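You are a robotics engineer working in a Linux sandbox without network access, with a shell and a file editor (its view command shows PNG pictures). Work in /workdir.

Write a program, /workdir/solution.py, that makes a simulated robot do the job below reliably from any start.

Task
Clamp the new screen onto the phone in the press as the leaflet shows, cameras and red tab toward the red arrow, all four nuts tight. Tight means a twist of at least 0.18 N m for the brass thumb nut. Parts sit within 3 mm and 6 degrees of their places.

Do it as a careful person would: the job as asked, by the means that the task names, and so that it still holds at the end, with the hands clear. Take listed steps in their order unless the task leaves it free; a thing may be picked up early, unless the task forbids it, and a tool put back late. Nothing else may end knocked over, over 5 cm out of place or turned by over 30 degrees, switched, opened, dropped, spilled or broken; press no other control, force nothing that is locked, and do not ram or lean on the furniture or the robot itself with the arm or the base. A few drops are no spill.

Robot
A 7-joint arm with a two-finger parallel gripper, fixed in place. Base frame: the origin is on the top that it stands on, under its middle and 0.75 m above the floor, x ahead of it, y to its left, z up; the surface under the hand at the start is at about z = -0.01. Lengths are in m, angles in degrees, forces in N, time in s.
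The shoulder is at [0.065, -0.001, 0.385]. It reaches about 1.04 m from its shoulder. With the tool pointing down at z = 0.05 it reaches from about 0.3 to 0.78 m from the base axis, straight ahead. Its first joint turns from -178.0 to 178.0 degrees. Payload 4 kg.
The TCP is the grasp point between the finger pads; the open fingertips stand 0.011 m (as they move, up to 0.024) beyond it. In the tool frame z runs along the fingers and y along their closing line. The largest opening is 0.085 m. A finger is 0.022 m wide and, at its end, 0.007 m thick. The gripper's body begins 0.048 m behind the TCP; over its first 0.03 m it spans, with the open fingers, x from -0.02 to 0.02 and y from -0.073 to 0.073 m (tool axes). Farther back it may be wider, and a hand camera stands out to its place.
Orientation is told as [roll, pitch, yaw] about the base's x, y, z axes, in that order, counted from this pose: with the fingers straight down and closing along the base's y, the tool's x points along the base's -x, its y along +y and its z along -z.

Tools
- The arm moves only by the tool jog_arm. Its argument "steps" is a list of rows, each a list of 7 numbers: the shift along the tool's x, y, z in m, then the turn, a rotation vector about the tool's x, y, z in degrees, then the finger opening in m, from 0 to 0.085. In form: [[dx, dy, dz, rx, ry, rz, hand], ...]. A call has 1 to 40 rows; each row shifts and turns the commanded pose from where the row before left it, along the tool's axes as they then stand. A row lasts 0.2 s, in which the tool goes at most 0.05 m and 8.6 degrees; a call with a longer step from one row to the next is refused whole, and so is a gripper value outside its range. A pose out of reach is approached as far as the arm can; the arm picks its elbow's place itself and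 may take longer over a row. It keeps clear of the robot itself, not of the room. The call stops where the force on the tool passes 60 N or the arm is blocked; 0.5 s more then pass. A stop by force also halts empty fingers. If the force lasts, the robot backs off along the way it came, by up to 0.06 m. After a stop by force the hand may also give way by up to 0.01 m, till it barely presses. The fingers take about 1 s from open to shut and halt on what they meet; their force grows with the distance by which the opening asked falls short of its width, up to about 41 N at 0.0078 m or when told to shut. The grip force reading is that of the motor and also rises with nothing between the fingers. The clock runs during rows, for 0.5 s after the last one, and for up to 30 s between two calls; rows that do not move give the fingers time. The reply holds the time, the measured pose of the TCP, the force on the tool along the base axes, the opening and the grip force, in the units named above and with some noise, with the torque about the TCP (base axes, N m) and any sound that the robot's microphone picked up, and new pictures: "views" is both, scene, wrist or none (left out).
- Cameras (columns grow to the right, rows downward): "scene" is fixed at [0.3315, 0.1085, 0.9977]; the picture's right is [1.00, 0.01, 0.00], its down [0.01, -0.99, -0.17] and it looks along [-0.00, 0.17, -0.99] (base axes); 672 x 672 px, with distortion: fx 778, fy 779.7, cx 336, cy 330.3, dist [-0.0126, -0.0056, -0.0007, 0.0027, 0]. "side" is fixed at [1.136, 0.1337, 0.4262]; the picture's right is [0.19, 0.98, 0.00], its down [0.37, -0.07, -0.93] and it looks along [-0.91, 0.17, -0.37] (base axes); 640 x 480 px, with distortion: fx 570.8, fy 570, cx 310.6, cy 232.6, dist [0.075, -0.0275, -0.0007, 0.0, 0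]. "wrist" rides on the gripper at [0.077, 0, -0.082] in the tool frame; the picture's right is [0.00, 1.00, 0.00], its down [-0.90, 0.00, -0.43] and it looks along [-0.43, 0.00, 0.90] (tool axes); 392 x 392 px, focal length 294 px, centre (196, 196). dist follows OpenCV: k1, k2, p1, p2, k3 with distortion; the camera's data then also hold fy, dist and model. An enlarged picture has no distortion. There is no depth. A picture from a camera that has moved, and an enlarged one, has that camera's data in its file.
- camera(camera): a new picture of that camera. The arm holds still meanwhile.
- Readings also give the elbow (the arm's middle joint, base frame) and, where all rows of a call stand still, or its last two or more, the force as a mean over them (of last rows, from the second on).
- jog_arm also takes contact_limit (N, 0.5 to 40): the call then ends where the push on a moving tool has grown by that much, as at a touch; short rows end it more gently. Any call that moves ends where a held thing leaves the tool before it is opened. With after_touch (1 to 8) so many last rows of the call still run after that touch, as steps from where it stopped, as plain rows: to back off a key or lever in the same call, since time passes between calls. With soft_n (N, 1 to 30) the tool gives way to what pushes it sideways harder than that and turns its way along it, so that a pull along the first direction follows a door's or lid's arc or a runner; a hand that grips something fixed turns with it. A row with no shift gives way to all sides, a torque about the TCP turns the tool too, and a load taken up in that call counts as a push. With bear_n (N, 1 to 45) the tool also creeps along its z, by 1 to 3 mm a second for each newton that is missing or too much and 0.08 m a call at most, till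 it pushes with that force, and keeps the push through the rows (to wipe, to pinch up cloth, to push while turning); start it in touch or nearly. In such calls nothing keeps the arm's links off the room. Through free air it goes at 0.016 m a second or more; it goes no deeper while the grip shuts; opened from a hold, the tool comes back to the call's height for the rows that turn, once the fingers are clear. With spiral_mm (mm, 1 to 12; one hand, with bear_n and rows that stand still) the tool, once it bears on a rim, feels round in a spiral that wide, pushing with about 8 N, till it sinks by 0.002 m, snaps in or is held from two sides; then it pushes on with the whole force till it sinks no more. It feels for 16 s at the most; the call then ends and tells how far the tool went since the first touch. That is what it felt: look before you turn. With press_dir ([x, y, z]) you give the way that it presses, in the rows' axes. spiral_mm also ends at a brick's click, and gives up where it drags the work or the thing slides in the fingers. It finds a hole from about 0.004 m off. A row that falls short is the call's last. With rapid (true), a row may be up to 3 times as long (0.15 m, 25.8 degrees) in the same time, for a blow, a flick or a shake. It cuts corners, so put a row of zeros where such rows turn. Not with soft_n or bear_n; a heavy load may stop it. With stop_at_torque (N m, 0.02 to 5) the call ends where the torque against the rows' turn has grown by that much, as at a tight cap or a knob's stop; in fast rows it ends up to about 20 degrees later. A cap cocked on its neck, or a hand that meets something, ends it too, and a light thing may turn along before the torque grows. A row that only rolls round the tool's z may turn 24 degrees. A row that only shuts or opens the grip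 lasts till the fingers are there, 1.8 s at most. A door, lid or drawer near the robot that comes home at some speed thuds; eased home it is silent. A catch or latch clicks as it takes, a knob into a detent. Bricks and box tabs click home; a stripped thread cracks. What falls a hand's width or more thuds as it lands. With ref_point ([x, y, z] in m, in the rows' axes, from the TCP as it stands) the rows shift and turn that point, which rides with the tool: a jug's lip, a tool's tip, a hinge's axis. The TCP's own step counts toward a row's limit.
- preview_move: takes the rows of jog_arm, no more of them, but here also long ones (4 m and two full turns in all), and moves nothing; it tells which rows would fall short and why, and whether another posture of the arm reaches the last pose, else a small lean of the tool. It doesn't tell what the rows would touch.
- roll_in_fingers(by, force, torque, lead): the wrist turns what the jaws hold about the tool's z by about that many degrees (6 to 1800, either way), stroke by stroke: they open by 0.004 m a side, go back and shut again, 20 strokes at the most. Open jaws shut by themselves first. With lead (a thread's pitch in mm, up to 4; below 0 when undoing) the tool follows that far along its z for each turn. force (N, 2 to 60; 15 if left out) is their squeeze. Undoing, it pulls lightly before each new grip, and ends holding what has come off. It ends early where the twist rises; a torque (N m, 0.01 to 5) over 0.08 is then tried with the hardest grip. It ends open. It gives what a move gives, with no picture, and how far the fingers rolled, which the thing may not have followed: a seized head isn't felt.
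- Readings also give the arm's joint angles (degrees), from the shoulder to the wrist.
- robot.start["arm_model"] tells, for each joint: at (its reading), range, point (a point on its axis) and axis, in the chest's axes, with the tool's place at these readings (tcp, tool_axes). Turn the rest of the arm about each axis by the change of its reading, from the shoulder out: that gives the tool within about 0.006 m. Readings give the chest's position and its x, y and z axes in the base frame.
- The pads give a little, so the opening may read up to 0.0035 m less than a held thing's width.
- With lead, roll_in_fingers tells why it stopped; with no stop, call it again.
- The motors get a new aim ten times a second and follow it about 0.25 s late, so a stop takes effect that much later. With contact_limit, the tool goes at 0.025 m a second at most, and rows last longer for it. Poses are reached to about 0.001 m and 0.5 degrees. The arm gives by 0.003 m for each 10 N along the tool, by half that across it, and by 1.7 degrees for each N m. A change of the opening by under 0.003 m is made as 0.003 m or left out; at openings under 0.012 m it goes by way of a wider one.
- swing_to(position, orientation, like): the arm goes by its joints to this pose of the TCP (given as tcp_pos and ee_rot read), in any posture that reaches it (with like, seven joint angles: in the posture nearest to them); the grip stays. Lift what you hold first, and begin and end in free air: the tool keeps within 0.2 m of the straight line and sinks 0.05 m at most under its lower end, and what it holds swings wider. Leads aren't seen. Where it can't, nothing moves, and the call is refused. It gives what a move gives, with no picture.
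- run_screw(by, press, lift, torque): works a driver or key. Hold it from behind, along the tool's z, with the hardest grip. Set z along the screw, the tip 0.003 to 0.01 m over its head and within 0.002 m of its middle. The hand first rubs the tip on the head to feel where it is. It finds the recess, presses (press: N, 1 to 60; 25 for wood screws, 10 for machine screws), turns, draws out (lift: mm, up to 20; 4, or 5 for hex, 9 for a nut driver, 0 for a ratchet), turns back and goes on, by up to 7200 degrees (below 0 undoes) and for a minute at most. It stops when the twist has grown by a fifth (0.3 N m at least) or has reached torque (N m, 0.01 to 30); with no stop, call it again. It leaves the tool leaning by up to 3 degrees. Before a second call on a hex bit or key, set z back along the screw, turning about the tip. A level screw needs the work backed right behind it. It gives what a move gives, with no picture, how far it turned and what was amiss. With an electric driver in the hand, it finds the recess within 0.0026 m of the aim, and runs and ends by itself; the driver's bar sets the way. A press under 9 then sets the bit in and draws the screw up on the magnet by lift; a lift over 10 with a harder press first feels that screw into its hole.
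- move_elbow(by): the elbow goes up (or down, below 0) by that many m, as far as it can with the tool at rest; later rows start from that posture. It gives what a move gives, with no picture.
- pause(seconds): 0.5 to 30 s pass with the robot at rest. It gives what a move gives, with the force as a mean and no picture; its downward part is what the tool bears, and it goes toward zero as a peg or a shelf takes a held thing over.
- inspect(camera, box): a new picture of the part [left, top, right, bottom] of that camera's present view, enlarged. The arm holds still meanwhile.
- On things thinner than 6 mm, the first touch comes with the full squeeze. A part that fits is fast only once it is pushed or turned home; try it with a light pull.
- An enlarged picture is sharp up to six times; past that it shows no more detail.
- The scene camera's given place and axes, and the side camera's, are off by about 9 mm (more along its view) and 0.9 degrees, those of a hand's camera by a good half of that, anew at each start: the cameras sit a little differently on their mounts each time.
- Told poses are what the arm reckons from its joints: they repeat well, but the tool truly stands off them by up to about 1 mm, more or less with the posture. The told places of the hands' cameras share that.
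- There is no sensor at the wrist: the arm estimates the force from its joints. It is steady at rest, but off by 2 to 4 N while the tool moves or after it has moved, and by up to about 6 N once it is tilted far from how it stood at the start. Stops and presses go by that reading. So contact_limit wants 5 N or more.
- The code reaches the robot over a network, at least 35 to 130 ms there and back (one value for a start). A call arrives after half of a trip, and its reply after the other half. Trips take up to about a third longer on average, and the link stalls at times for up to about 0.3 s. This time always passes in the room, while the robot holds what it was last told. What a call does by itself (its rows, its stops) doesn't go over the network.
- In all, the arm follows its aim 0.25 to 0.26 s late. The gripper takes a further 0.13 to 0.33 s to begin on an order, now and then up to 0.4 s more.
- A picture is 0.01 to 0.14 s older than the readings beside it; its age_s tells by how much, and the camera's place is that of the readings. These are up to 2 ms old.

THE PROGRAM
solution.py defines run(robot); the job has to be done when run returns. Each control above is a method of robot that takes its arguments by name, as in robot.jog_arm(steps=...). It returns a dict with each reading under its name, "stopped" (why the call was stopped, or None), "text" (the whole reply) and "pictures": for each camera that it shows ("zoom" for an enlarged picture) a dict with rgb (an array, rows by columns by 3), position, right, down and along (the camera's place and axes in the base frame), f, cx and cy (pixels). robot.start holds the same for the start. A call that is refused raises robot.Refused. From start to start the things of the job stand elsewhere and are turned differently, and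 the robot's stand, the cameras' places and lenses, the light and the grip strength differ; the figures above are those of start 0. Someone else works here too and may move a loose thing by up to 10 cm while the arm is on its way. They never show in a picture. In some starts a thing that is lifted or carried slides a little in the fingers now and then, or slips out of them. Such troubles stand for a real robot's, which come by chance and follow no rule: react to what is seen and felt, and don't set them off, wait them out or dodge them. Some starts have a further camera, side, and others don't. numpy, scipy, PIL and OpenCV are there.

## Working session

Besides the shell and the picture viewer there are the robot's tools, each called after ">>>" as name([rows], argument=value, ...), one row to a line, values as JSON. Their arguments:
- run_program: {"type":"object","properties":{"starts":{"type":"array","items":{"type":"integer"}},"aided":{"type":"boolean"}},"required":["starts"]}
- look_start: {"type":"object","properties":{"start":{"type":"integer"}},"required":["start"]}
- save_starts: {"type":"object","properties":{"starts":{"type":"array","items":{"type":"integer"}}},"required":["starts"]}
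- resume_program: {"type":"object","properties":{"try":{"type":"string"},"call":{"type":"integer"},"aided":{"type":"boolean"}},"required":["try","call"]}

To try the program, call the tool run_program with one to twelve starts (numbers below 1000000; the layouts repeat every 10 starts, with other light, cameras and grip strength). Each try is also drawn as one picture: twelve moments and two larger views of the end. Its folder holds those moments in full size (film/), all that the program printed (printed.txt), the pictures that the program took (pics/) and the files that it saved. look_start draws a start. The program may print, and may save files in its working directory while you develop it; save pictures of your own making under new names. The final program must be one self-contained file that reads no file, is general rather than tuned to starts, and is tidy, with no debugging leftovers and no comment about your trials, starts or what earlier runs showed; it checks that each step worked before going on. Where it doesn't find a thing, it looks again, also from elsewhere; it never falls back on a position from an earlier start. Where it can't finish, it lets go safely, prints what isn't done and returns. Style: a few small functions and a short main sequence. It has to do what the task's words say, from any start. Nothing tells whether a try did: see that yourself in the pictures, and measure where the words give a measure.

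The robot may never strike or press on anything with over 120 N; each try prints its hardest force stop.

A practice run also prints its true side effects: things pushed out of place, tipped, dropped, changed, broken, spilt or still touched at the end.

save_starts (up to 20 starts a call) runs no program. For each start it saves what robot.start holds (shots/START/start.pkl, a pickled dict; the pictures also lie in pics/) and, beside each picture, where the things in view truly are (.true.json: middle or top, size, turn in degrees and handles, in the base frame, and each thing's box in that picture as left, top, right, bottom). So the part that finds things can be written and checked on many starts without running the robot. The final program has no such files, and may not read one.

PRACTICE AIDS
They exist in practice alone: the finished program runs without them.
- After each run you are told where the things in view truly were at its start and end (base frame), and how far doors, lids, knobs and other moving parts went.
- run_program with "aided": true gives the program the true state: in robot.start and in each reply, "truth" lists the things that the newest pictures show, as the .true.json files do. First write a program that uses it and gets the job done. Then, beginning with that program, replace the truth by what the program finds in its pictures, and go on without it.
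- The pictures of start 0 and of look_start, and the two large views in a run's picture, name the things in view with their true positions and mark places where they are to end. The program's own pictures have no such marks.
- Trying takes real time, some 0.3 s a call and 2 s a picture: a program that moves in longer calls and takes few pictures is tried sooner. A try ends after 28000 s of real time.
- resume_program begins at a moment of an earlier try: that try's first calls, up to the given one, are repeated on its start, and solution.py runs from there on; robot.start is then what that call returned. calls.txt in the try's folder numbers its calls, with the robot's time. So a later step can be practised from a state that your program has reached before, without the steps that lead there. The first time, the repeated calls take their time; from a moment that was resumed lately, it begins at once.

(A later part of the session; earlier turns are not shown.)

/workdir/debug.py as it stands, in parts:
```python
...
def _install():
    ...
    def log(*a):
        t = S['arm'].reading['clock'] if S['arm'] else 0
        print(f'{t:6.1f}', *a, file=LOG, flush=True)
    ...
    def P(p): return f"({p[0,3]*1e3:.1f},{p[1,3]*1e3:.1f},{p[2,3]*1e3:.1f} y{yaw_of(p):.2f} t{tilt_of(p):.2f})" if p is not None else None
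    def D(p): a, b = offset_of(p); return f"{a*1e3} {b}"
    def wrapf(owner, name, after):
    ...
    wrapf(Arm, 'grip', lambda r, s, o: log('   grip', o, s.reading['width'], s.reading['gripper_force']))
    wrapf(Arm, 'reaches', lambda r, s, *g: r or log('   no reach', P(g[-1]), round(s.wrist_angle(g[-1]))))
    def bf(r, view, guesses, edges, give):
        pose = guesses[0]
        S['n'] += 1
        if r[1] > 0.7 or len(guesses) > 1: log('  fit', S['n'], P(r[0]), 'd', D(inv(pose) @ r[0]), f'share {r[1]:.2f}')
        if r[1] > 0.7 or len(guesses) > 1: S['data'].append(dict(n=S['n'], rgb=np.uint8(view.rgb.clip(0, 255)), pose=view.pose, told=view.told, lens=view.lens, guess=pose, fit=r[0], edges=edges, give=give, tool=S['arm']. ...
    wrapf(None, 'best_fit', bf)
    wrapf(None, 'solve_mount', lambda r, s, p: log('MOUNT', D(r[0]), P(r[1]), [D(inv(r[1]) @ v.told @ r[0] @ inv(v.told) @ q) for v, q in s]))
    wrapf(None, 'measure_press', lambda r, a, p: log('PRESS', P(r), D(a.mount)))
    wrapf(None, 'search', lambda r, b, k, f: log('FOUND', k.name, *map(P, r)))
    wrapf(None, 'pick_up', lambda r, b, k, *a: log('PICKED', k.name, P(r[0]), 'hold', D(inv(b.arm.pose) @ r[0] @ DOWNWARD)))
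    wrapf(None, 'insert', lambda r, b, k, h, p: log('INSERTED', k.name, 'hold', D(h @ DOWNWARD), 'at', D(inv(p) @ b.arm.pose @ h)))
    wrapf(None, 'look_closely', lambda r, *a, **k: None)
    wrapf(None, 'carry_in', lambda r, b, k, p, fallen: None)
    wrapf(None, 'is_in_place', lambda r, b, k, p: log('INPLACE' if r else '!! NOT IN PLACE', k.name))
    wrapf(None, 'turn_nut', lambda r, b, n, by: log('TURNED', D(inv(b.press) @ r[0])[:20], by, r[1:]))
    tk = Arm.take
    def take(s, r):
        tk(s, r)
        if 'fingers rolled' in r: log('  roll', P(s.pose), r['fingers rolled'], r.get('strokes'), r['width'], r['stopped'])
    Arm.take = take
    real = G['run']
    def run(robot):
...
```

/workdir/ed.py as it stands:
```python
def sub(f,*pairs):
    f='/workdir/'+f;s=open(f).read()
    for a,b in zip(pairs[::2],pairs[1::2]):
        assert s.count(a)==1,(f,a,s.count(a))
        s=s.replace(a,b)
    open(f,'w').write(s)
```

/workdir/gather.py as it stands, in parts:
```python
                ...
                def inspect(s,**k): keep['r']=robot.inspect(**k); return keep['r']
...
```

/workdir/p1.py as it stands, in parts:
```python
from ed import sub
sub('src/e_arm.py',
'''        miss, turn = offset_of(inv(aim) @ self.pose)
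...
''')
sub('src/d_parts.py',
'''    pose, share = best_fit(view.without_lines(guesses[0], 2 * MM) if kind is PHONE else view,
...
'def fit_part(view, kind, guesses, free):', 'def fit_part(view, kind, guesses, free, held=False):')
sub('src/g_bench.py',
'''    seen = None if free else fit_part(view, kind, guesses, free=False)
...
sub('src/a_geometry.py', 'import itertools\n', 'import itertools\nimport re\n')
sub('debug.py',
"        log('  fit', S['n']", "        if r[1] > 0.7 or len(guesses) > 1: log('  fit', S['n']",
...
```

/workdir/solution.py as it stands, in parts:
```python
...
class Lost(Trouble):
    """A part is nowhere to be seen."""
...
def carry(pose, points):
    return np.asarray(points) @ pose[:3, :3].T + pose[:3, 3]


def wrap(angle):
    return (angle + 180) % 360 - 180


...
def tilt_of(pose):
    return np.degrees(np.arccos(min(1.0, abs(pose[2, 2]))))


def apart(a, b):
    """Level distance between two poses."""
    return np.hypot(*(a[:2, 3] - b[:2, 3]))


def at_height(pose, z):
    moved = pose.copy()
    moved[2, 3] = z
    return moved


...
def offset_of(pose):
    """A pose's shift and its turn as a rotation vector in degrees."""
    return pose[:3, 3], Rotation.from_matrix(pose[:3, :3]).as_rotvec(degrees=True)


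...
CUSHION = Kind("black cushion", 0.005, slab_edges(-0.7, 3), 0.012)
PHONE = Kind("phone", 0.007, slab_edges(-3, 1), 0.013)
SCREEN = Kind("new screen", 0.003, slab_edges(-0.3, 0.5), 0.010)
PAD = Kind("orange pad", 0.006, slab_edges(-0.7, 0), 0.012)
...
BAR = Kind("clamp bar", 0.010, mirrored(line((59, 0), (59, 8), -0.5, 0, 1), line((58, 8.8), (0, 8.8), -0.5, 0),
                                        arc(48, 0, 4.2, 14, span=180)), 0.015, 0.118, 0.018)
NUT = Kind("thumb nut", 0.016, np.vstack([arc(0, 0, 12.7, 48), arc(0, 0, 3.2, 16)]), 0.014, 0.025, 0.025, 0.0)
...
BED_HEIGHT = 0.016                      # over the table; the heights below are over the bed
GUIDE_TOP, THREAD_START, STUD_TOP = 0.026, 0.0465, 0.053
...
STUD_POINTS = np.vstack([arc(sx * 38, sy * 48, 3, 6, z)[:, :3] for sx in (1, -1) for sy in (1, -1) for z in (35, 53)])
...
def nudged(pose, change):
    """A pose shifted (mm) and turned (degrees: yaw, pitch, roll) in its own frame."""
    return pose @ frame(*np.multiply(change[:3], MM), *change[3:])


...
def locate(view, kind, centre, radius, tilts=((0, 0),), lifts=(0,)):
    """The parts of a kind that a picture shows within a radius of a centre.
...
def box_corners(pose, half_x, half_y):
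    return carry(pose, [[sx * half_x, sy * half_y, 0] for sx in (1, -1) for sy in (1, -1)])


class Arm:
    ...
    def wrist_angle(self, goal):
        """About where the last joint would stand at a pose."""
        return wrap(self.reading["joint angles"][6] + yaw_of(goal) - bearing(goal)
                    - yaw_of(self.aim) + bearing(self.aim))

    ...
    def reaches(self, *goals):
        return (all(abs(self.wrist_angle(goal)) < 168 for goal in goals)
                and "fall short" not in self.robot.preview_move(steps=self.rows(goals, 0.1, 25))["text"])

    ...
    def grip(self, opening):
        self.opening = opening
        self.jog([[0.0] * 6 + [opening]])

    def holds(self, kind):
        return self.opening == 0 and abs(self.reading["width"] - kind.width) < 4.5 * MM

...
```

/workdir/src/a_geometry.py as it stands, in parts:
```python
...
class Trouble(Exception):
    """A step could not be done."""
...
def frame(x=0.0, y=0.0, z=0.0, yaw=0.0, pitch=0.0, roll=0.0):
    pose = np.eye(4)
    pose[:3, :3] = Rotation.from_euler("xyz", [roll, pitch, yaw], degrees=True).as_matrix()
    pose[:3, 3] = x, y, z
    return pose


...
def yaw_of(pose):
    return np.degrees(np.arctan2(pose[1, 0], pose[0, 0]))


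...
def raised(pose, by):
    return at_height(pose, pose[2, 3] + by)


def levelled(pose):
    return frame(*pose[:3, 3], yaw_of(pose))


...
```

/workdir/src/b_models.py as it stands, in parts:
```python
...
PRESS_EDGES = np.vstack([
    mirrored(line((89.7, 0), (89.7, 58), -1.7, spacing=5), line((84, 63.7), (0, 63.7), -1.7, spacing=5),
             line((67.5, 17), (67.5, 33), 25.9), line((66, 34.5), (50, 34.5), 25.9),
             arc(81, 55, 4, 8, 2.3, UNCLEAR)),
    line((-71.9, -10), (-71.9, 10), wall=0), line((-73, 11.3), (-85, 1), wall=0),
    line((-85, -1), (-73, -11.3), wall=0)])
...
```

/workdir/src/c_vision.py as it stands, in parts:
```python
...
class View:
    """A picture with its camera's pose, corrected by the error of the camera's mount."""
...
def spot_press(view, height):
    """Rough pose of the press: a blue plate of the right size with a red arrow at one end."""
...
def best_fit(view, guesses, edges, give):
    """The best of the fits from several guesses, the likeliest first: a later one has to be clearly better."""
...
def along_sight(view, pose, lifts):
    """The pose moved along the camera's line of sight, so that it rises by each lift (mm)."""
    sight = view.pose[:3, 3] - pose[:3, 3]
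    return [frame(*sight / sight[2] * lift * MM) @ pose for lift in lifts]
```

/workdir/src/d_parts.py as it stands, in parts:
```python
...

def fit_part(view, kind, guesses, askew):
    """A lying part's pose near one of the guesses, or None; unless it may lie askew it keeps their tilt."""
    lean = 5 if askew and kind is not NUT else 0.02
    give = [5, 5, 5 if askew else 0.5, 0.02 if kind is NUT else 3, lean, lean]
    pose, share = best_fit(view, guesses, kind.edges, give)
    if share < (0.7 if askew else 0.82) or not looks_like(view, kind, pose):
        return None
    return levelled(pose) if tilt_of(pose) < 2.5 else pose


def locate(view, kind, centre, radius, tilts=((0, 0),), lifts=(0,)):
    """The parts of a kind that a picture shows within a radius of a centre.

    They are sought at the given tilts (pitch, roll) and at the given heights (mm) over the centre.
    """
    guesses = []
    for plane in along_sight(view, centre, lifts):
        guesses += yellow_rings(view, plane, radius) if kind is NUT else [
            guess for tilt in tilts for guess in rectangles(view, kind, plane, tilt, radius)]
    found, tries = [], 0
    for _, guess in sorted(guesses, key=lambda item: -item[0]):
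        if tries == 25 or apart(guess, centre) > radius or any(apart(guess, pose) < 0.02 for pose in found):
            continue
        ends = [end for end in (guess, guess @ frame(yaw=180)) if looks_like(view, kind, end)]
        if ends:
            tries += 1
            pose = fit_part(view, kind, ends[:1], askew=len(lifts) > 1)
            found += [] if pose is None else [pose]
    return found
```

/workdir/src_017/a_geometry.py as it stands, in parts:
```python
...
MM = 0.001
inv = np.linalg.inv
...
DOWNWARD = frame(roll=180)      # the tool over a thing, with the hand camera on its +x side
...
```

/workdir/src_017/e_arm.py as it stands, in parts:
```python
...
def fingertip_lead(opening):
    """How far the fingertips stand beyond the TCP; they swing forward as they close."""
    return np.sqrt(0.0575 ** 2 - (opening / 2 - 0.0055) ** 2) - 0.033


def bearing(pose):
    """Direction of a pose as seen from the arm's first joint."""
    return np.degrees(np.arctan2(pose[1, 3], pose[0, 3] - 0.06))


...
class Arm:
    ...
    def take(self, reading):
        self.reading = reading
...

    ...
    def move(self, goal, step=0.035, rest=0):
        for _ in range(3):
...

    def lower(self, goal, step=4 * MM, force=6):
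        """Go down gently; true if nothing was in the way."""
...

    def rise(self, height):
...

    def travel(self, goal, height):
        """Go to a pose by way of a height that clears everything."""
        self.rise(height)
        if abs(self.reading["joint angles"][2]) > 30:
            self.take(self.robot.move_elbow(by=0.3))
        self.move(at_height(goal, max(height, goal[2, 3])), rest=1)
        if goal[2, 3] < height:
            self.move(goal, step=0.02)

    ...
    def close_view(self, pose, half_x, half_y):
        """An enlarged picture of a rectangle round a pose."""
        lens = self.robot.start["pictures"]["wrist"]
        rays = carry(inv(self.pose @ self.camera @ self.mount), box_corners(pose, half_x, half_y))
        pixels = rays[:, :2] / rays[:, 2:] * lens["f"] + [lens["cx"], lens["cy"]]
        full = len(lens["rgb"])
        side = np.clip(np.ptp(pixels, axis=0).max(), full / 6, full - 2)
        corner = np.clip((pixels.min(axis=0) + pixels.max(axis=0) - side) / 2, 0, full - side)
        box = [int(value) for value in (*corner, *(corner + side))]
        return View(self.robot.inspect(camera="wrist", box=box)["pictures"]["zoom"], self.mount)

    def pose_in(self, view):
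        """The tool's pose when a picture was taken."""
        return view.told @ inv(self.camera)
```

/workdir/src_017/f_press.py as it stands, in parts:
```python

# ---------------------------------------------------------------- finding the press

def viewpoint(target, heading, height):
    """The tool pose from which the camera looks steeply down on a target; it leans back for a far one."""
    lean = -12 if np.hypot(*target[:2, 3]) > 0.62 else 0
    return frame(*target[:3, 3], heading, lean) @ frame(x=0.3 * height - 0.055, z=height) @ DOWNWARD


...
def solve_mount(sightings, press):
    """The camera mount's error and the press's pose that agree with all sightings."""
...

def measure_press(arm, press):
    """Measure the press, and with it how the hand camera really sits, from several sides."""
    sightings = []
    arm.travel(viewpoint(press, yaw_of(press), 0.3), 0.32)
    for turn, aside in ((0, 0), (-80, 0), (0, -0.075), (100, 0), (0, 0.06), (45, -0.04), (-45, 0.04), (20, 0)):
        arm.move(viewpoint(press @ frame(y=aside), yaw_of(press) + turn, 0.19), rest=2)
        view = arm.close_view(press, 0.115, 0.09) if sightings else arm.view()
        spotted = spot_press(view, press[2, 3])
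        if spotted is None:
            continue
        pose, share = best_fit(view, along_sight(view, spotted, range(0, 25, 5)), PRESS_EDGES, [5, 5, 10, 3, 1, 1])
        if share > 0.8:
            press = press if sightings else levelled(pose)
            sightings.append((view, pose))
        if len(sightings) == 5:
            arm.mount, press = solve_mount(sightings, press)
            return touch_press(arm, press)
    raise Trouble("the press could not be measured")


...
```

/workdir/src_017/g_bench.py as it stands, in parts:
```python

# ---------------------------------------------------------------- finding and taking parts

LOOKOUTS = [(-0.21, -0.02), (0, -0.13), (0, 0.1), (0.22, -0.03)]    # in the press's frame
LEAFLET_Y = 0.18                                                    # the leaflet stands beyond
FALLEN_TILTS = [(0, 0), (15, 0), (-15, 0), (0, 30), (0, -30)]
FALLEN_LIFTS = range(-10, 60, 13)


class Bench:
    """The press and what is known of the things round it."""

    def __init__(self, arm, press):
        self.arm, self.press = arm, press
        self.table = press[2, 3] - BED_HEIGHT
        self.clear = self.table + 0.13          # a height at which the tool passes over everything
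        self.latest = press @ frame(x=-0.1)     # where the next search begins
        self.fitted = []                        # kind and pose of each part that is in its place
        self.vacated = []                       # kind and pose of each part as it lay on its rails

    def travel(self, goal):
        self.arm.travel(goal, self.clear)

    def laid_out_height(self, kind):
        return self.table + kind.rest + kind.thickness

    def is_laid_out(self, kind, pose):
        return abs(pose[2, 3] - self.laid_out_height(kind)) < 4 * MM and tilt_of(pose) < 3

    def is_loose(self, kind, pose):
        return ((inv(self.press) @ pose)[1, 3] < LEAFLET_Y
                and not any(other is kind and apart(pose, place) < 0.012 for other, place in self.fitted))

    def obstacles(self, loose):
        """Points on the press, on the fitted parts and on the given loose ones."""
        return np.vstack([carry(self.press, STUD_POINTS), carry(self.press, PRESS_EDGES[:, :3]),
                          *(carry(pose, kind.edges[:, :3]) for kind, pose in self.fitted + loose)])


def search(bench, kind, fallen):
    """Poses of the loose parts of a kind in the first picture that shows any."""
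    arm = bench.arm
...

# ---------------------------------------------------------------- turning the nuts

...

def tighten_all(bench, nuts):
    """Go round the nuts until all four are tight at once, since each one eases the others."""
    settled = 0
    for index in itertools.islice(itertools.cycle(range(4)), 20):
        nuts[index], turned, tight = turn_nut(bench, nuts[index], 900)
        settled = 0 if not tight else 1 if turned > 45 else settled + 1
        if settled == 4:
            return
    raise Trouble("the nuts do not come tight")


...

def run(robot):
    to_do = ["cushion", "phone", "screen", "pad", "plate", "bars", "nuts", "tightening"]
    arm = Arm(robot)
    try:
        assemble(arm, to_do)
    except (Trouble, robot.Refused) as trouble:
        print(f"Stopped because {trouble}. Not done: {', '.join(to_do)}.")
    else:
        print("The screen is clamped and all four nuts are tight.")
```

View /workdir/v/a.png

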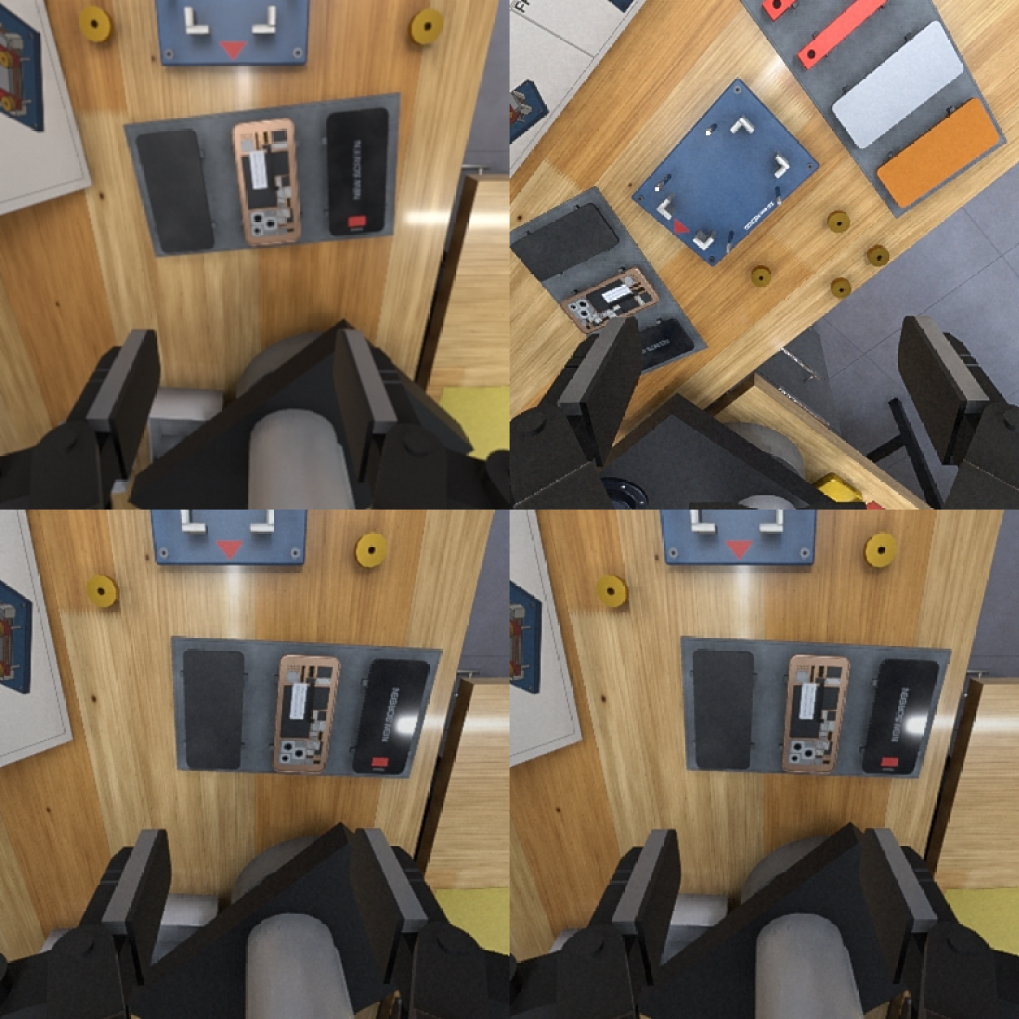

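```bash
cd /workdir && python3 - <<'EOF'
from ed import sub
sub('src/d_parts.py',
'def fit_part(view, kind, guesses, askew):','def fit_part(view, kind, guesses, askew, least=0.7):',
'share < (0.7 if askew else 0.82) or','share < least or',
'ends[:1], askew','ends, askew')

sub('src/e_arm.py',
'''    def travel(self, goal, height):
        """Go to a pose by way of a height that clears everything."""
        self.rise(height)
        if abs(self.reading["joint angles"][2]) > 30:
            self.take(self.robot.move_elbow(by=0.3))
''','''    def straighten(self):
        """Return to the plain posture, elbow up, if the arm has wound itself out of it."""
        joints = self.reading["joint angles"]
        if abs(joints[4]) < 90 and abs(joints[2]) > 30:
            self.take(self.robot.move_elbow(by=0.3))
        elif abs(joints[4]) > 90 and self.opening > 0:
            self.rise(0.33)
            heading = bearing(self.pose)
            self.aim = frame(x=0.06, yaw=heading) @ frame(x=0.4, z=0.35) @ DOWNWARD
            self.take(self.robot.swing_to(position=self.aim[:3, 3].tolist(), orientation=[0, 0, float(heading)],
                                          like=[float(heading), 20, 0, 100, 0, 60, 0]))

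    def travel(self, goal, height):
        """Go to a pose by way of a height that clears everything."""
        self.rise(height)
        self.straighten()
''',
'''
    def pose_in(self, view):
        """The tool's pose when a picture was taken."""
        return view.told @ inv(self.camera)
''','',
'''        return View(self.robot.inspect(camera="wrist", box=box)["pictures"]["zoom"], self.mount)
''','''        reply = self.robot.inspect(camera="wrist", box=box)
        if "tcp_pos" in reply:
            self.take(reply)
        return View(reply["pictures"]["zoom"], self.mount)
''')

s=open('src/f_press.py').read()
a=s.index('def measure_press')
s=s[:a]+'''def sight_press(arm, press, height, stations, count):
    """Pictures from so many stations (turn, shift aside), each with the pose at which it shows the press."""
    sightings = []
    for turn, aside in stations:
        arm.move(viewpoint(press @ frame(y=aside), yaw_of(press) + turn, height), rest=2)
        view = arm.close_view(press, 0.12, 0.095)
        spotted = spot_press(view, press[2, 3])
        guesses = [press] + ([] if spotted is None else along_sight(view, spotted, range(0, 25, 5)))
        pose, share = best_fit(view, guesses, PRESS_EDGES, [5, 5, 10, 3, 1, 1])
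        if share > 0.8:
            sightings.append((view, pose))
            press = press if sightings[1:] else levelled(pose)
        if len(sightings) == count:
            return sightings
    raise Trouble("the press could not be measured")


def touch_press(arm, press):
    """Pictures from upright poses leave the height open: settle it by a light touch."""
    arm.opening = 0.058
    tool = press @ frame(z=fingertip_lead(arm.opening)) @ DOWNWARD
    arm.travel(raised(tool, 0.03), tool[2, 3] + 0.12)
    if arm.lower(raised(tool, -0.035), step=3 * MM):
        raise Trouble("the press's bed was not where it was seen")
    press = raised(press, arm.pose[2, 3] - tool[2, 3])
    arm.rise(press[2, 3] + 0.1)
    arm.opening = 0.085
    return press


def measure_press(arm, press):
    """Measure the press, and with it how the hand camera really sits, from several sides, far and near."""
    arm.travel(viewpoint(press, yaw_of(press), 0.3), 0.32)
    far = sight_press(arm, press, 0.19, [(0, 0), (-80, 0), (0, -0.075), (100, 0), (0, 0.06), (45, -0.04),
                                         (-45, 0.04), (20, 0)], 5)
    press = touch_press(arm, solve_mount(far, levelled(far[0][1]))[1])
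    arm.mount, press = solve_mount(far, press)
    near = sight_press(arm, press, 0.09, [(90, 0), (-80, 0), (0, 0), (45, 0), (-45, 0), (20, 0)], 3)
    arm.mount, press = solve_mount(far + near, press)
    return press
'''
open('src/f_press.py','w').write(s)
EOF
grep -n "seen = \[" -B3 -A14 src/f_press.py
```

```text
27-def solve_mount(sightings, press):
28-    """The camera mount's error and the press's pose that agree with all sightings."""
29-    points = PRESS_EDGES[::4, :3]
30:    seen = [(view, view.project(carry(pose, points))) for view, pose in sightings]
31-
32-    def unpack(values):
33-        return nudged(np.eye(4), values[:6]), nudged(press, [*values[6:8], 0, values[8], 0, 0])
34-
35-    def misses(values):
36-        mount, pose = unpack(values)
37-        for view, _ in seen:
38-            view.pose = view.told @ mount
39-        return np.concatenate([view.project(carry(pose, points)) - pixels for view, pixels in seen]).ravel()
40-
41-    return unpack(least_squares(misses, np.zeros(9)).x)
42-
43-
44-def sight_press(arm, press, height, stations, count):
```

```bash
cd /workdir && python3 - <<'EOF'
s=open('src/f_press.py').read()
a=s.index('def solve_mount'); b=s.index('def touch_press'); c=s.index('def measure_press')
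s=s[:a]+'''def sight_press(arm, press, stations, count):
    """Picture the press from so many stations; returns each camera's told pose and the press as it saw it."""
    sightings = []
    for station in stations:
        arm.move(station, rest=2)
        view = arm.close_view(press, 0.115, 0.09) if sightings else arm.view()
        spotted = spot_press(view, press[2, 3])
        guesses = [press] + ([] if spotted is None else along_sight(view, spotted, range(0, 25, 5)))
        pose, share = best_fit(view, guesses, PRESS_EDGES, [5, 5, 10, 3, 1, 1])
        if share > 0.8:
            press = press if sightings else levelled(pose)
            sightings.append((view.told, inv(view.pose) @ pose))
        if len(sightings) == count:
            return sightings
    raise Trouble("the press could not be measured")


def solve_mount(sightings, press):
    """The camera mount's error and the press's pose, at its given height, that agree with all sightings."""
    def rays(pose):
        points = carry(pose, PRESS_EDGES[::4, :3])
        return points[:, :2] / points[:, 2:]

    def unpack(values):
        return nudged(np.eye(4), values[:6]), nudged(press, [*values[6:8], 0, values[8], 0, 0])

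    def misses(values):
        mount, pose = unpack(values)
        return np.ravel([rays(inv(told @ mount) @ pose) - rays(seen) for told, seen in sightings]) / MM

    return unpack(least_squares(misses, np.zeros(9)).x)


'''+s[b:c]+'''def measure_press(arm, press):
    """Measure the press, and with it how the hand camera really sits, from several sides, far and near."""
    arm.travel(viewpoint(press, yaw_of(press), 0.3), 0.32)
    far = sight_press(arm, press, [viewpoint(press @ frame(y=aside), yaw_of(press) + turn, 0.19)
                                   for turn, aside in FAR_STATIONS], 5)
    press = touch_press(arm, solve_mount(far, press)[1])
    arm.mount, press = solve_mount(far, press)
    near = sight_press(arm, press, [press @ frame(z=0.1, yaw=turn) @ DOWNWARD for turn in NEAR_TURNS], 3)
    arm.mount, press = solve_mount(far + near, press)
    return press
'''
s=s.replace('''finding the press

''','''finding the press

FAR_STATIONS = [(0, 0), (-80, 0), (0, -0.075), (100, 0), (0, 0.06), (45, -0.04), (-45, 0.04), (20, 0)]  # turn, shift
NEAR_TURNS = [90, -80, 0, 45, -45, 20]


''')
s=s.replace('''    press = touch_press(arm, solve_mount(far, press)[1])
''','''    press = touch_press(arm, solve_mount(far, levelled(np.matmul(*far[0])))[1])
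''')
open('src/f_press.py','w').write(s)

s=open('src/g_bench.py').read()
a=s.index('# ---------------------------------------------------------------- turning the nuts')
tail=s[a:]
head='''

# ---------------------------------------------------------------- finding and taking parts

LOOKOUTS = [(-0.21, -0.02), (0, -0.13), (0, 0.1), (0.22, -0.03)]    # in the press's frame
LEAFLET_Y = 0.18                                                    # the leaflet stands beyond
STAND_X, STAND_Y = 0.145, 0.23                                      # the robot's stand overhangs the table so far
FALLEN_TILTS = [(0, 0), (15, 0), (-15, 0), (0, 30), (0, -30)]       # pitch, roll
FALLEN_LIFTS = range(-10, 60, 13)                                   # mm
CLOSE_TILTS = [(0, 0), (6, 0), (-6, 0), (0, 12), (0, -12), (12, 0), (-12, 0), (0, 24), (0, -24)]
GRASP_SHIFTS = [(0, 0), (0, 5), (0, 10), (10, 10), (-12, 0), (18, 15), (-25, 0), (20, 25), (30, 0), (-40, 0),
                (45, 10), (45, 25)]                                 # mm along the part, lean


class Bench:
    """The press and what is known of the things round it."""

    def __init__(self, arm, press):
        self.arm, self.press = arm, press
        self.table = press[2, 3] - BED_HEIGHT
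        self.clear = self.table + 0.13          # a height at which the tool passes over everything
        self.latest = press @ frame(x=-0.1)     # where the next search begins
        self.fitted = []                        # kind and pose of each part that is in its place
        self.vacated = []                       # kind and pose of each part as it lay on its rails

    def travel(self, goal):
        self.arm.travel(goal, self.clear)

    def laid_out_height(self, kind):
        return self.table + kind.rest + kind.thickness

    def is_laid_out(self, kind, pose):
        return abs(pose[2, 3] - self.laid_out_height(kind)) < 4 * MM and tilt_of(pose) < 3

    def is_loose(self, kind, pose):
        return ((inv(self.press) @ pose)[1, 3] < LEAFLET_Y
                and not any(other is kind and apart(pose, place) < 0.012 for other, place in self.fitted))

    def obstacles(self, loose):
        """Points on the press, on the fitted parts and on the given loose ones."""
        return np.vstack([carry(self.press, STUD_POINTS), carry(self.press, PRESS_EDGES[:, :3]),
                          *(carry(pose, kind.edges[:, :3]) for kind, pose in self.fitted + loose)])


def corners(kind, pose):
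    return box_corners(pose, kind.length / 2, kind.width / 2)


def under_stand(kind, pose):
    x, y, _ = carry(pose, CUSHION.edges[:, :3] * [kind.length / 0.124, kind.width / 0.058, 0]).T
    return np.any((x < STAND_X) & (np.abs(y) < STAND_Y))


def outward(pose, by):
    """A pose shifted straight away from the robot."""
    return frame(*by * pose[:2, 3] / np.linalg.norm(pose[:2, 3])) @ pose


def search(bench, kind, fallen):
    """Poses of the loose parts of a kind in the first picture that shows any."""
    arm = bench.arm
    spots = sorted((bench.press @ frame(*spot) for spot in LOOKOUTS), key=lambda spot: apart(spot, bench.latest))
    arm.rise(bench.clear)
    arm.straighten()
    for turn, spot in itertools.product((0, 35, -35), spots):
        lookout = viewpoint(spot, yaw_of(spot) + turn, 0.29)
        if not arm.reaches(lookout):
            continue
        bench.travel(lookout)
        lies = (FALLEN_TILTS, FALLEN_LIFTS) if fallen or turn else ()
        found = [pose for pose in locate(arm.view(), kind, at_height(spot, bench.laid_out_height(kind)), 0.2, *lies)
                 if bench.is_loose(kind, pose)]
        if found:
            return sorted(found, key=lambda pose: apart(pose, bench.press))
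    raise Lost(f"no loose {kind.name} was found")


def look_closely(arm, kind, pose):
    """The pose of a part that lies near a guess, or None, from a new enlarged picture."""
    view = arm.close_view(raised(pose, 4 * MM), kind.length / 2 + 0.02, kind.width / 2 + 0.02)
    seen = None
    if tilt_of(pose) < 1:
        seen = fit_part(view, kind, [raised(pose, z * MM) for z in (0, -3, 3)], askew=False, least=0.84)
    if seen is None:
        seen = fit_part(view, kind, [raised(pose, z * MM) @ frame(0, 0, 0, 0, *tilt)
                                     for tilt in CLOSE_TILTS[:1 if kind is NUT else None]
                                     for z in (0, 6, -6, 12, 18)], askew=True)
    return seen


def grasp(kind, turn=0, offset=0, lean=0):
    """The tool's pose in a part's frame, turned, shifted along the part (mm) and leaning toward the camera."""
    depth = kind.bite - 0.011 * np.sin(np.radians(abs(lean)))
    return (frame(yaw=turn) @ frame(x=offset * MM, z=-depth, pitch=lean)
            @ frame(z=fingertip_lead(kind.width)) @ DOWNWARD)


def suits_press(hold):
    """Whether fingers that hold a part so pass between the studs."""
    return np.abs(carry(inv(hold), [[0, 0, 0.02], [0, 0, -0.03]])[:, 0]).max() < 0.013


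def hand_clears(bench, kind, tool, obstacles):
    """Whether the open hand can be lowered to a pose past the obstacles and the leaflet."""
    x, y, z = carry(inv(tool), obstacles).T
    height = fingertip_lead(kind.width) - z
    beyond = np.abs(y) - kind.width / 2
    touched = ((height > max(0, kind.bite - kind.thickness)) & (beyond > -4 * MM)
               & (beyond < np.interp(height, [0, 0.02, 0.045], [0.016, 0.02, 0.042]))
               & (np.abs(x) < np.interp(height, [0.035, 0.045], [0.016, 0.023])))
    return not touched.any() and carry(inv(bench.press) @ tool, [0.1, 0, -0.08])[1] < LEAFLET_Y + 0.02


def within_reach(bench, tool):
    """Whether the tool can be lowered to a pose, with a margin downward and toward the robot's base."""
    return bench.arm.reaches(at_height(tool, bench.clear), tool, raised(outward(tool, -4 * MM), -4 * MM))


def choose_grasp(bench, kind, part, others):
    """The most central, upright and untwisted way to take a part that the arm has room for."""
    turns = sorted(range(0, 360, 15 if kind is NUT else 180),
                   key=lambda turn: abs(wrap(yaw_of(part) + turn - yaw_of(bench.press))))
    ways = [grasp(kind, turn, *shift) for turn in turns for shift in GRASP_SHIFTS[:1 if kind is NUT else None]]
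    obstacles = bench.obstacles([(kind, other) for other in others])
    for way in sorted(ways, key=lambda way: not suits_press(inv(way))):
        if hand_clears(bench, kind, part @ way, obstacles) and within_reach(bench, part @ way):
            return way
    raise Trouble(f"the {kind.name} is out of reach")


def hover_over(bench, kind, part, others):
    """Bring the open hand over a part and measure it from there; returns its pose and the grasp."""
    for _ in range(3):
        way = choose_grasp(bench, kind, part, others)
        if kind is NUT:
            part, way = part @ frame(yaw=yaw_of(way)), grasp(NUT)
        bench.travel(part @ frame(z=kind.bite + 0.02) @ way)
        guess, part = part, look_closely(bench.arm, kind, part)
        if part is None:
            break
        if np.abs(corners(kind, part) - corners(kind, guess)).max() < 4 * MM:
            return part, way
    raise Trouble(f"the {kind.name} is not where it was seen")


def reach_down(arm, kind, part, way):
    """Feel with the open fingers how deep they can go round a part; returns the grasp that this allows."""
    swing = fingertip_lead(kind.width) - fingertip_lead(arm.opening)
    arm.move(part @ frame(z=kind.bite + 0.004) @ way, step=0.01)
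    if not arm.lower(part @ frame(z=-swing) @ way):
        short = (inv(part) @ arm.pose)[2, 3] - way[2, 3] + swing + 0.5 * MM
        if short > kind.bite - 1.5 * MM:
            raise Trouble(f"the fingers met something on the way to the {kind.name}")
        way = frame(z=max(0, short)) @ way
    arm.move(part @ way)
    return way


def pick_up(bench, kind, part, others):
    """Take a part and lift it a little, out from under the robot's stand; returns its pose in the tool frame."""
    arm = bench.arm
    arm.opening = kind.width + 0.013
    part, way = hover_over(bench, kind, part, others)
    way = reach_down(arm, kind, part, way)
    arm.grip(0)
    if not arm.holds(kind):
        raise Trouble(f"the fingers missed the {kind.name}")
    if kind.rest and bench.is_laid_out(kind, part):
        bench.vacated.append((kind, part))
    hold = inv(way) @ frame(x=-(inv(part) @ arm.pose @ inv(way))[0, 3])
    if under_stand(kind, part):
        arm.rise(arm.aim[2, 3] + 0.02)
        part = arm.aim @ hold
        while under_stand(kind, part):
            part = outward(part, 0.01)
        arm.move(part @ inv(hold), step=0.015)
    return hold


def let_go(bench, kind):
    bench.arm.grip(kind.width + 0.009)
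    bench.arm.rise(bench.clear)


def put_down(bench, kind):
    """Lower what the fingers hold till it rests on something, and let go."""
    if bench.arm.holds(kind):
        bench.arm.lower(at_height(bench.arm.aim, bench.table), step=3 * MM)
    let_go(bench, kind)


def go_aside(bench, kind, hold, source):
    """Carry the held part over vacated rails where it can be taken by its middle, else over where it lay."""
    rails = (raised(pose, kind.thickness - other.thickness) @ frame(yaw=turn)
             for other, pose in reversed(bench.vacated) if other.width == kind.width for turn in (0, 180))
    spot = next((spot for spot in rails if not under_stand(kind, spot) and within_reach(bench, spot @ inv(hold))
                 and within_reach(bench, spot @ grasp(kind, lean=5))), source)
    bench.travel(raised(spot @ inv(hold), 0.015))


# ---------------------------------------------------------------- putting parts in the press

NUDGES = [(0, 0), (0, 0), (-1, 0), (1, 0), (0, 1), (0, -1), (-2, 0), (2, 0)]    # in steps of 0.8 mm


def measure_hold(arm, kind, hold):
    """A held part's pose in the tool frame: it can slide and swing between the flat fingers."""
    if not arm.holds(kind):
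        raise Trouble(f"the {kind.name} slipped out")
    view = arm.close_view(arm.pose @ hold, kind.length / 2 + 0.016, kind.width / 2 + 0.016)
    squeeze = arm.reading["width"] / kind.width if kind in (CUSHION, PAD) else 1
    guesses = [arm.pose @ hold @ frame(z=z * MM, pitch=pitch)
               for pitch in ([0] if kind is NUT else [0, 6, -6, 12, -12, 18, -18]) for z in (0, -4, -8, 4)]
    seen, share = best_fit(view, guesses, kind.edges * [1, squeeze, 1, 1, 1, 1],
                           [3, 0.7, 5, *([0.02, 0.02] if kind is NUT else [0.3, 3]), 0.02])
    if share < 0.65:
        raise Trouble(f"the {kind.name} has shifted in the fingers")
    return inv(arm.pose) @ seen


def easiest(bench, kind, hold, place):
    """Of the ways round that a part may lie in its place, the one that twists the wrist least."""
    turns = {NUT: range(0, 360, 90), PHONE: [0], SCREEN: [0]}.get(kind, [0, 180])
    return min((place @ frame(yaw=turn) for turn in turns),
               key=lambda pose: abs(bench.arm.wrist_angle(pose @ inv(hold))))


def bring_over(bench, kind, hold, place):
    """Carry the held part over its place, low: flat parts come in between the studs if they can."""
    arm = bench.arm
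    x = (inv(bench.press) @ arm.pose @ hold)[0, 3]
    if kind in (BAR, NUT) or abs(x) < 0.13:
        over = at_height(place, bench.press[2, 3] + STUD_TOP + 0.018 + kind.thickness) @ inv(hold)
        arm.travel(over, max(over[2, 3], arm.aim[2, 3] + 0.03))
    else:
        over = at_height(place, bench.press[2, 3] + GUIDE_TOP + 0.015 + kind.thickness) @ inv(hold)
        arm.travel(frame(*np.clip(x, -0.17, 0.17) * bench.press[:3, 0]) @ over, over[2, 3])
        arm.move(over, rest=1)


def insert(bench, kind, hold, place):
    """Lower the held part between the guides or over the studs, till it or the fingertips land."""
    arm = bench.arm
    rim = bench.press[2, 3] + (STUD_TOP if kind in (BAR, NUT) else GUIDE_TOP)
    for nudge in NUDGES:
        hold = measure_hold(arm, kind, hold)
        if not suits_press(hold):
            raise Trouble(f"the {kind.name} has shifted in the fingers")
        goal = place @ frame(*np.multiply(nudge, 0.8 * MM))
        arm.move(at_height(goal, rim + kind.thickness + 4 * MM) @ inv(hold), step=0.01)
        arm.lower(raised(goal, -1.5 * MM) @ inv(hold), step=2.5 * MM, force=9)
        hold = measure_hold(arm, kind, hold)
        heights = corners(kind, arm.pose @ hold)[:, 2]
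        tips_below = max(0, fingertip_lead(kind.width) - hold[2, 3] - kind.thickness)
        if heights.max() < place[2, 3] + tips_below + 4 * MM and np.ptp(heights) < 5 * MM:
            return
        arm.rise(arm.aim[2, 3] + rim + kind.thickness + 8 * MM - heights.min())
    raise Trouble(f"the {kind.name} does not go in")


def carry_in(bench, kind, place, part, *others):
    """One try at bringing a part to its place."""
    hold = pick_up(bench, kind, part, others)
    source = bench.arm.pose @ hold
    try:
        if not suits_press(hold):
            raise Trouble(f"the {kind.name} could not be taken by its middle")
        place = easiest(bench, kind, hold, place)
        bring_over(bench, kind, hold, place)
        insert(bench, kind, hold, place)
    except Trouble:
        if bench.arm.holds(kind):
            go_aside(bench, kind, hold, source)
        raise
    let_go(bench, kind)


def look_at(bench, kind, place):
    """The pose of the part in or near a place, or None, as seen from above."""
    bench.travel(frame(*place[:2, 3], bench.clear, yaw_of(bench.arm.aim)) @ DOWNWARD)
    return look_closely(bench.arm, kind, place)


def is_seated(kind, part, place):
    return (part is not None and apart(part, place) < 3 * MM
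            and np.abs(corners(kind, part) - corners(kind, place)).max() < 3.5 * MM)


def fit(bench, kind, place):
    """Bring a part to its place, beginning anew after a miss or a slip."""
    astray = None
    for attempt in range(8):
        try:
            parts = search(bench, kind, fallen=attempt > 0) if astray is None else [astray]
            carry_in(bench, kind, place, *parts)
            reason = f"the {kind.name} is not seated"
        except Lost:
            raise
        except Trouble as trouble:
            reason = trouble
            put_down(bench, kind)
        stopped_at = bench.arm.pose
        astray = look_at(bench, kind, place) if apart(stopped_at, place) < 0.06 else None
        if is_seated(kind, astray, place):
            bench.fitted.append((kind, place))
            return
        bench.latest = stopped_at
    raise Trouble(reason)


'''
head=head.replace('''            parts = search(bench, kind, fallen=attempt > 0) if astray is None else [astray]
''','''            parts = search(bench, kind, fallen=attempt > 0) if astray is None else [astray]
            bench.latest = parts[0]
''')
open('src/g_bench.py','w').write(head+tail)
from ed import sub
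sub('src/g_bench.py',
'''    tighten_all(bench, nuts)
    to_do.pop(0)
''','''    tighten_all(bench, nuts)
    for nut in nuts:
        place = at_height(nut, press[2, 3] + height + NUT.thickness)
        if not is_seated(NUT, look_at(bench, NUT, place), place):
            raise Trouble("a nut is tight but not down on its bar")
    to_do.pop(0)
''',
'''def run(robot):
''','''def withdraw(arm):
    """Set down whatever the fingers still hold, and take the hand away upward."""
    with contextlib.suppress(Trouble, arm.robot.Refused):
        if arm.opening == 0 and arm.reading["width"] > 5 * MM:
            arm.lower(raised(arm.aim, -0.15), step=3 * MM)
        arm.grip(min(0.085, arm.reading["width"] + 0.01))
        arm.rise(0.2)


def run(robot):
''',
'''        print(f"Stopped because''','''        withdraw(arm)
        print(f"Stopped because''')

sub('debug.py',
"tool=S['arm'].pose_in(view)","tool=S['arm'].pose",
"[D(inv(r[1]) @ v.told @ r[0] @ inv(v.told) @ q) for v, q in s]","[offset_of(inv(r[1]) @ t @ r[0] @ q)[0] * 1e3 for t, q in s]",
"log('PICKED', k.name, P(r[0]), 'hold', D(inv(b.arm.pose) @ r[0] @ DOWNWARD))","log('PICKED', k.name, P(b.arm.pose @ r), 'hold', D(r @ DOWNWARD))",
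"log('INSERTED', k.name, 'hold', D(h @ DOWNWARD), 'at', D(inv(p) @ b.arm.pose @ h)))","log('INSERTED', k.name))\n    wrapf(None, 'measure_hold', lambda r, a, k, h: log('  HOLD', D(r @ DOWNWARD), 'at', P(a.pose @ r)))",
"    wrapf(None, 'look_closely', lambda r, *a, **k: None)\n","    wrapf(None, 'go_aside', lambda r, *a, **k: log('!! ASIDE'))\n    wrapf(Arm, 'straighten', lambda r, s: abs(s.reading['joint angles'][4]) > 90 and log('!! FLIPPED', s.reading['joint angles']))\n",
"lambda r, b, k, p, fallen: None","lambda r, *a: None",
"wrapf(None, 'is_in_place', lambda r, b, k, p: log('INPLACE' if r else '!! NOT IN PLACE', k.name))","wrapf(None, 'is_seated', lambda r, k, q, p: log('INPLACE' if r else '!! NOT IN PLACE', k.name, q is not None and D(inv(p) @ q)))")
EOF
cat > short.py <<'EOF'


def turn_nut(bench, nut, by):
    raise Trouble("short run")
EOF
./build.sh short.py debug.py; python3 -m pyflakes solution.py 2>/dev/null | head
```

```text
1090 solution.py
```

```bash
cd /workdir && python3 - <<'EOF'
from ed import sub
sub('src/e_arm.py',
'''            heading = bearing(self.pose)
            self.aim = frame(x=0.06, yaw=heading) @ frame(x=0.4, z=0.35) @ DOWNWARD
            self.take(self.robot.swing_to(position=self.aim[:3, 3].tolist(), orientation=[0, 0, float(heading)],
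                                          like=[float(heading), 20, 0, 100, 0, 60, 0]))
''','''            heading = float(bearing(self.pose))
            self.take(self.robot.swing_to(position=carry(frame(x=0.06, yaw=heading), [0.4, 0, 0.35]).tolist(),
                                          orientation=[0, 0, wrap(heading + 180)],
                                          like=[heading, 20, 0, 100, 0, 60, 0]))
            self.aim = self.pose
''')
sub('src/g_bench.py',
'''    x, y, _ = carry(pose, CUSHION.edges[:, :3] * [kind.length / 0.124, kind.width / 0.058, 0]).T
''','''    ends = corners(kind, pose)
    x, y, _ = np.linspace(ends[:2], ends[2:]).T
''',
'''frame(*np.clip(x, -0.17, 0.17) * bench.press[:3, 0])''','''frame(*np.sign(x) * 0.13 * bench.press[:3, 0])''',
'''    for nut in nuts:
        place = at_height(nut, press[2, 3] + height + NUT.thickness)
        if not is_seated(NUT, look_at(bench, NUT, place), place):
            raise Trouble("a nut is tight but not down on its bar")
    to_do.pop(0)
    bench.travel(viewpoint(press, yaw_of(press), 0.29))
''','''    bench.travel(viewpoint(press, yaw_of(press), 0.22))
    for nut in nuts:
        place = at_height(nut, press[2, 3] + height + NUT.thickness)
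        if not is_seated(NUT, look_closely(arm, NUT, place), place):
            raise Trouble("a nut is tight but not down on its bar")
    to_do.pop(0)
''')
EOF
./build.sh short.py debug.py
```

```text
1092 solution.py
```

>>> run_program(starts=[11,14])

```text
start 11: the program crashed; ended at 48 s after 27 calls; force stops 0; side effects: none; picture: runs/018_start11/film.png
truly, at the start (base frame, m): black rubber cushion middle [0.317, -0.09, 0.013], turned -39.0 degrees; screenless phone middle [0.259, -0.161, 0.014], turned -39.0 degrees; new screen middle [0.203, -0.229, 0.012], turned -39.0 degrees; orange silicone pad middle [0.48, -0.536, 0.013], turned -40.0 degrees; pressure plate middle [0.537, -0.469, 0.015], turned -40.0 degrees; red clamp bar middle [0.588, -0.408, 0.015], turned -40.0 degrees; red clamp bar middle [0.623, -0.366, 0.015], turned -40.0 degrees; brass thumb nut middle [0.33, -0.383, 0.008], turned 164.0 degrees; brass thumb nut middle [0.262, -0.35, 0.008], turned 159.0 degrees; brass thumb nut middle [0.462, -0.157, 0.008], turned 95.0 degrees; brass thumb nut middle [0.544, -0.242, 0.008], turned 113.0 degrees; screen press leaflet middle [0.607, -0.099, 0.133], turned -41.0 degrees; grey press parts mat middle [0.547, -0.457, 0.005], turned -40.0 degrees; return label middle [0.766, -0.506, 0.053], turned -45.0 degrees; grey phone mat middle [0.26, -0.16, 0.005], turned -39.0 degrees; steel label block middle [0.778, -0.494, 0.026], turned -45.0 degrees
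truly, at the end (base frame, m): black rubber cushion middle [0.317, -0.09, 0.013], turned -39.0 degrees; screenless phone middle [0.259, -0.161, 0.014], turned -39.0 degrees; new screen middle [0.203, -0.229, 0.012], turned -39.0 degrees; orange silicone pad middle [0.48, -0.536, 0.013], turned -40.0 degrees; pressure plate middle [0.537, -0.469, 0.015], turned -40.0 degrees; red clamp bar middle [0.588, -0.408, 0.015], turned -40.0 degrees; red clamp bar middle [0.623, -0.366, 0.015], turned -40.0 degrees; brass thumb nut middle [0.33, -0.383, 0.008], turned 164.0 degrees; brass thumb nut middle [0.262, -0.35, 0.008], turned 159.0 degrees; brass thumb nut middle [0.462, -0.157, 0.008], turned 95.0 degrees; brass thumb nut middle [0.544, -0.242, 0.008], turned 113.0 degrees; grey phone mat middle [0.26, -0.16, 0.005], turned -39.0 degrees; screen press leaflet middle [0.607, -0.099, 0.133], turned -41.0 degrees
Traceback (most recent call last):
  File "solution.py", line 1088, in run
    try: real(robot)
         ~~~~^^^^^^^
  File "solution.py", line 1025, in run
    assemble(arm, to_do)
    ~~~~~~~~^^^^^^^^^^^^
  File "solution.py", line 989, in assemble
    fit(bench, kind, press @ frame(z=height))
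    ~~~^^^^^^^^^^^^^^^^^^^^^^^^^^^^^^^^^^^^^^
  File "solution.py", line 920, in fit
    parts = search(bench, kind, fallen=attempt > 0) if astray is None else [astray]
            ~~~~~~^^^^^^^^^^^^^^^^^^^^^^^^^^^^^^^^^
  File "solution.py", line 1055, in g
    after(r, *a, **k); return r
    ~~~~~^^^^^^^^^^^^
TypeError: _install.<locals>.<lambda>() got an unexpected keyword argument 'fallen'

start 14: the program crashed; ended at 48 s after 27 calls; force stops 0; side effects: none; picture: runs/018_start14/film.png
truly, at the start (base frame, m): black rubber cushion middle [0.158, 0.389, 0.003], turned 2.0 degrees; screenless phone middle [0.161, 0.297, 0.004], turned 2.0 degrees; new screen middle [0.165, 0.209, 0.002], turned 2.0 degrees; orange silicone pad middle [0.536, 0.217, 0.003], turned -17.0 degrees; pressure plate middle [0.562, 0.301, 0.005], turned -17.0 degrees; red clamp bar middle [0.585, 0.377, 0.005], turned -17.0 degrees; red clamp bar middle [0.601, 0.429, 0.005], turned -17.0 degrees; brass thumb nut middle [0.391, 0.193, -0.002], turned 78.0 degrees; brass thumb nut middle [0.383, 0.474, -0.002], turned -124.0 degrees; brass thumb nut middle [0.222, 0.475, -0.002], turned -60.0 degrees; brass thumb nut middle [0.285, 0.174, -0.002], turned -36.0 degrees; grey press parts mat middle [0.566, 0.316, -0.005], turned -17.0 degrees; sleeved phone middle [0.748, 0.228, -0.001], turned 90.0 degrees; wall charger middle [0.747, 0.342, 0.001], turned 0.0 degrees
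truly, at the end (base frame, m): black rubber cushion middle [0.158, 0.389, 0.003], turned 2.0 degrees; screenless phone middle [0.161, 0.297, 0.004], turned 2.0 degrees; new screen middle [0.165, 0.209, 0.002], turned 2.0 degrees; orange silicone pad middle [0.536, 0.217, 0.003], turned -17.0 degrees; pressure plate middle [0.562, 0.301, 0.005], turned -17.0 degrees; red clamp bar middle [0.585, 0.377, 0.005], turned -17.0 degrees; red clamp bar middle [0.601, 0.429, 0.005], turned -17.0 degrees; brass thumb nut middle [0.391, 0.193, -0.002], turned 78.0 degrees; brass thumb nut middle [0.383, 0.474, -0.002], turned -124.0 degrees; brass thumb nut middle [0.222, 0.475, -0.002], turned -60.0 degrees; brass thumb nut middle [0.285, 0.174, -0.002], turned -36.0 degrees; grey phone mat middle [0.161, 0.299, -0.005], turned 2.0 degrees; screen press leaflet middle [0.386, 0.62, 0.123], turned -2.0 degrees
Traceback (most recent call last):
  File "solution.py", line 1088, in run
    try: real(robot)
         ~~~~^^^^^^^
  File "solution.py", line 1025, in run
    assemble(arm, to_do)
    ~~~~~~~~^^^^^^^^^^^^
  File "solution.py", line 989, in assemble
    fit(bench, kind, press @ frame(z=height))
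    ~~~^^^^^^^^^^^^^^^^^^^^^^^^^^^^^^^^^^^^^^
  File "solution.py", line 920, in fit
    parts = search(bench, kind, fallen=attempt > 0) if astray is None else [astray]
            ~~~~~~^^^^^^^^^^^^^^^^^^^^^^^^^^^^^^^^^
  File "solution.py", line 1055, in g
    after(r, *a, **k); return r
    ~~~~~^^^^^^^^^^^^
TypeError: _install.<locals>.<lambda>() got an unexpected keyword argument 'fallen'
```

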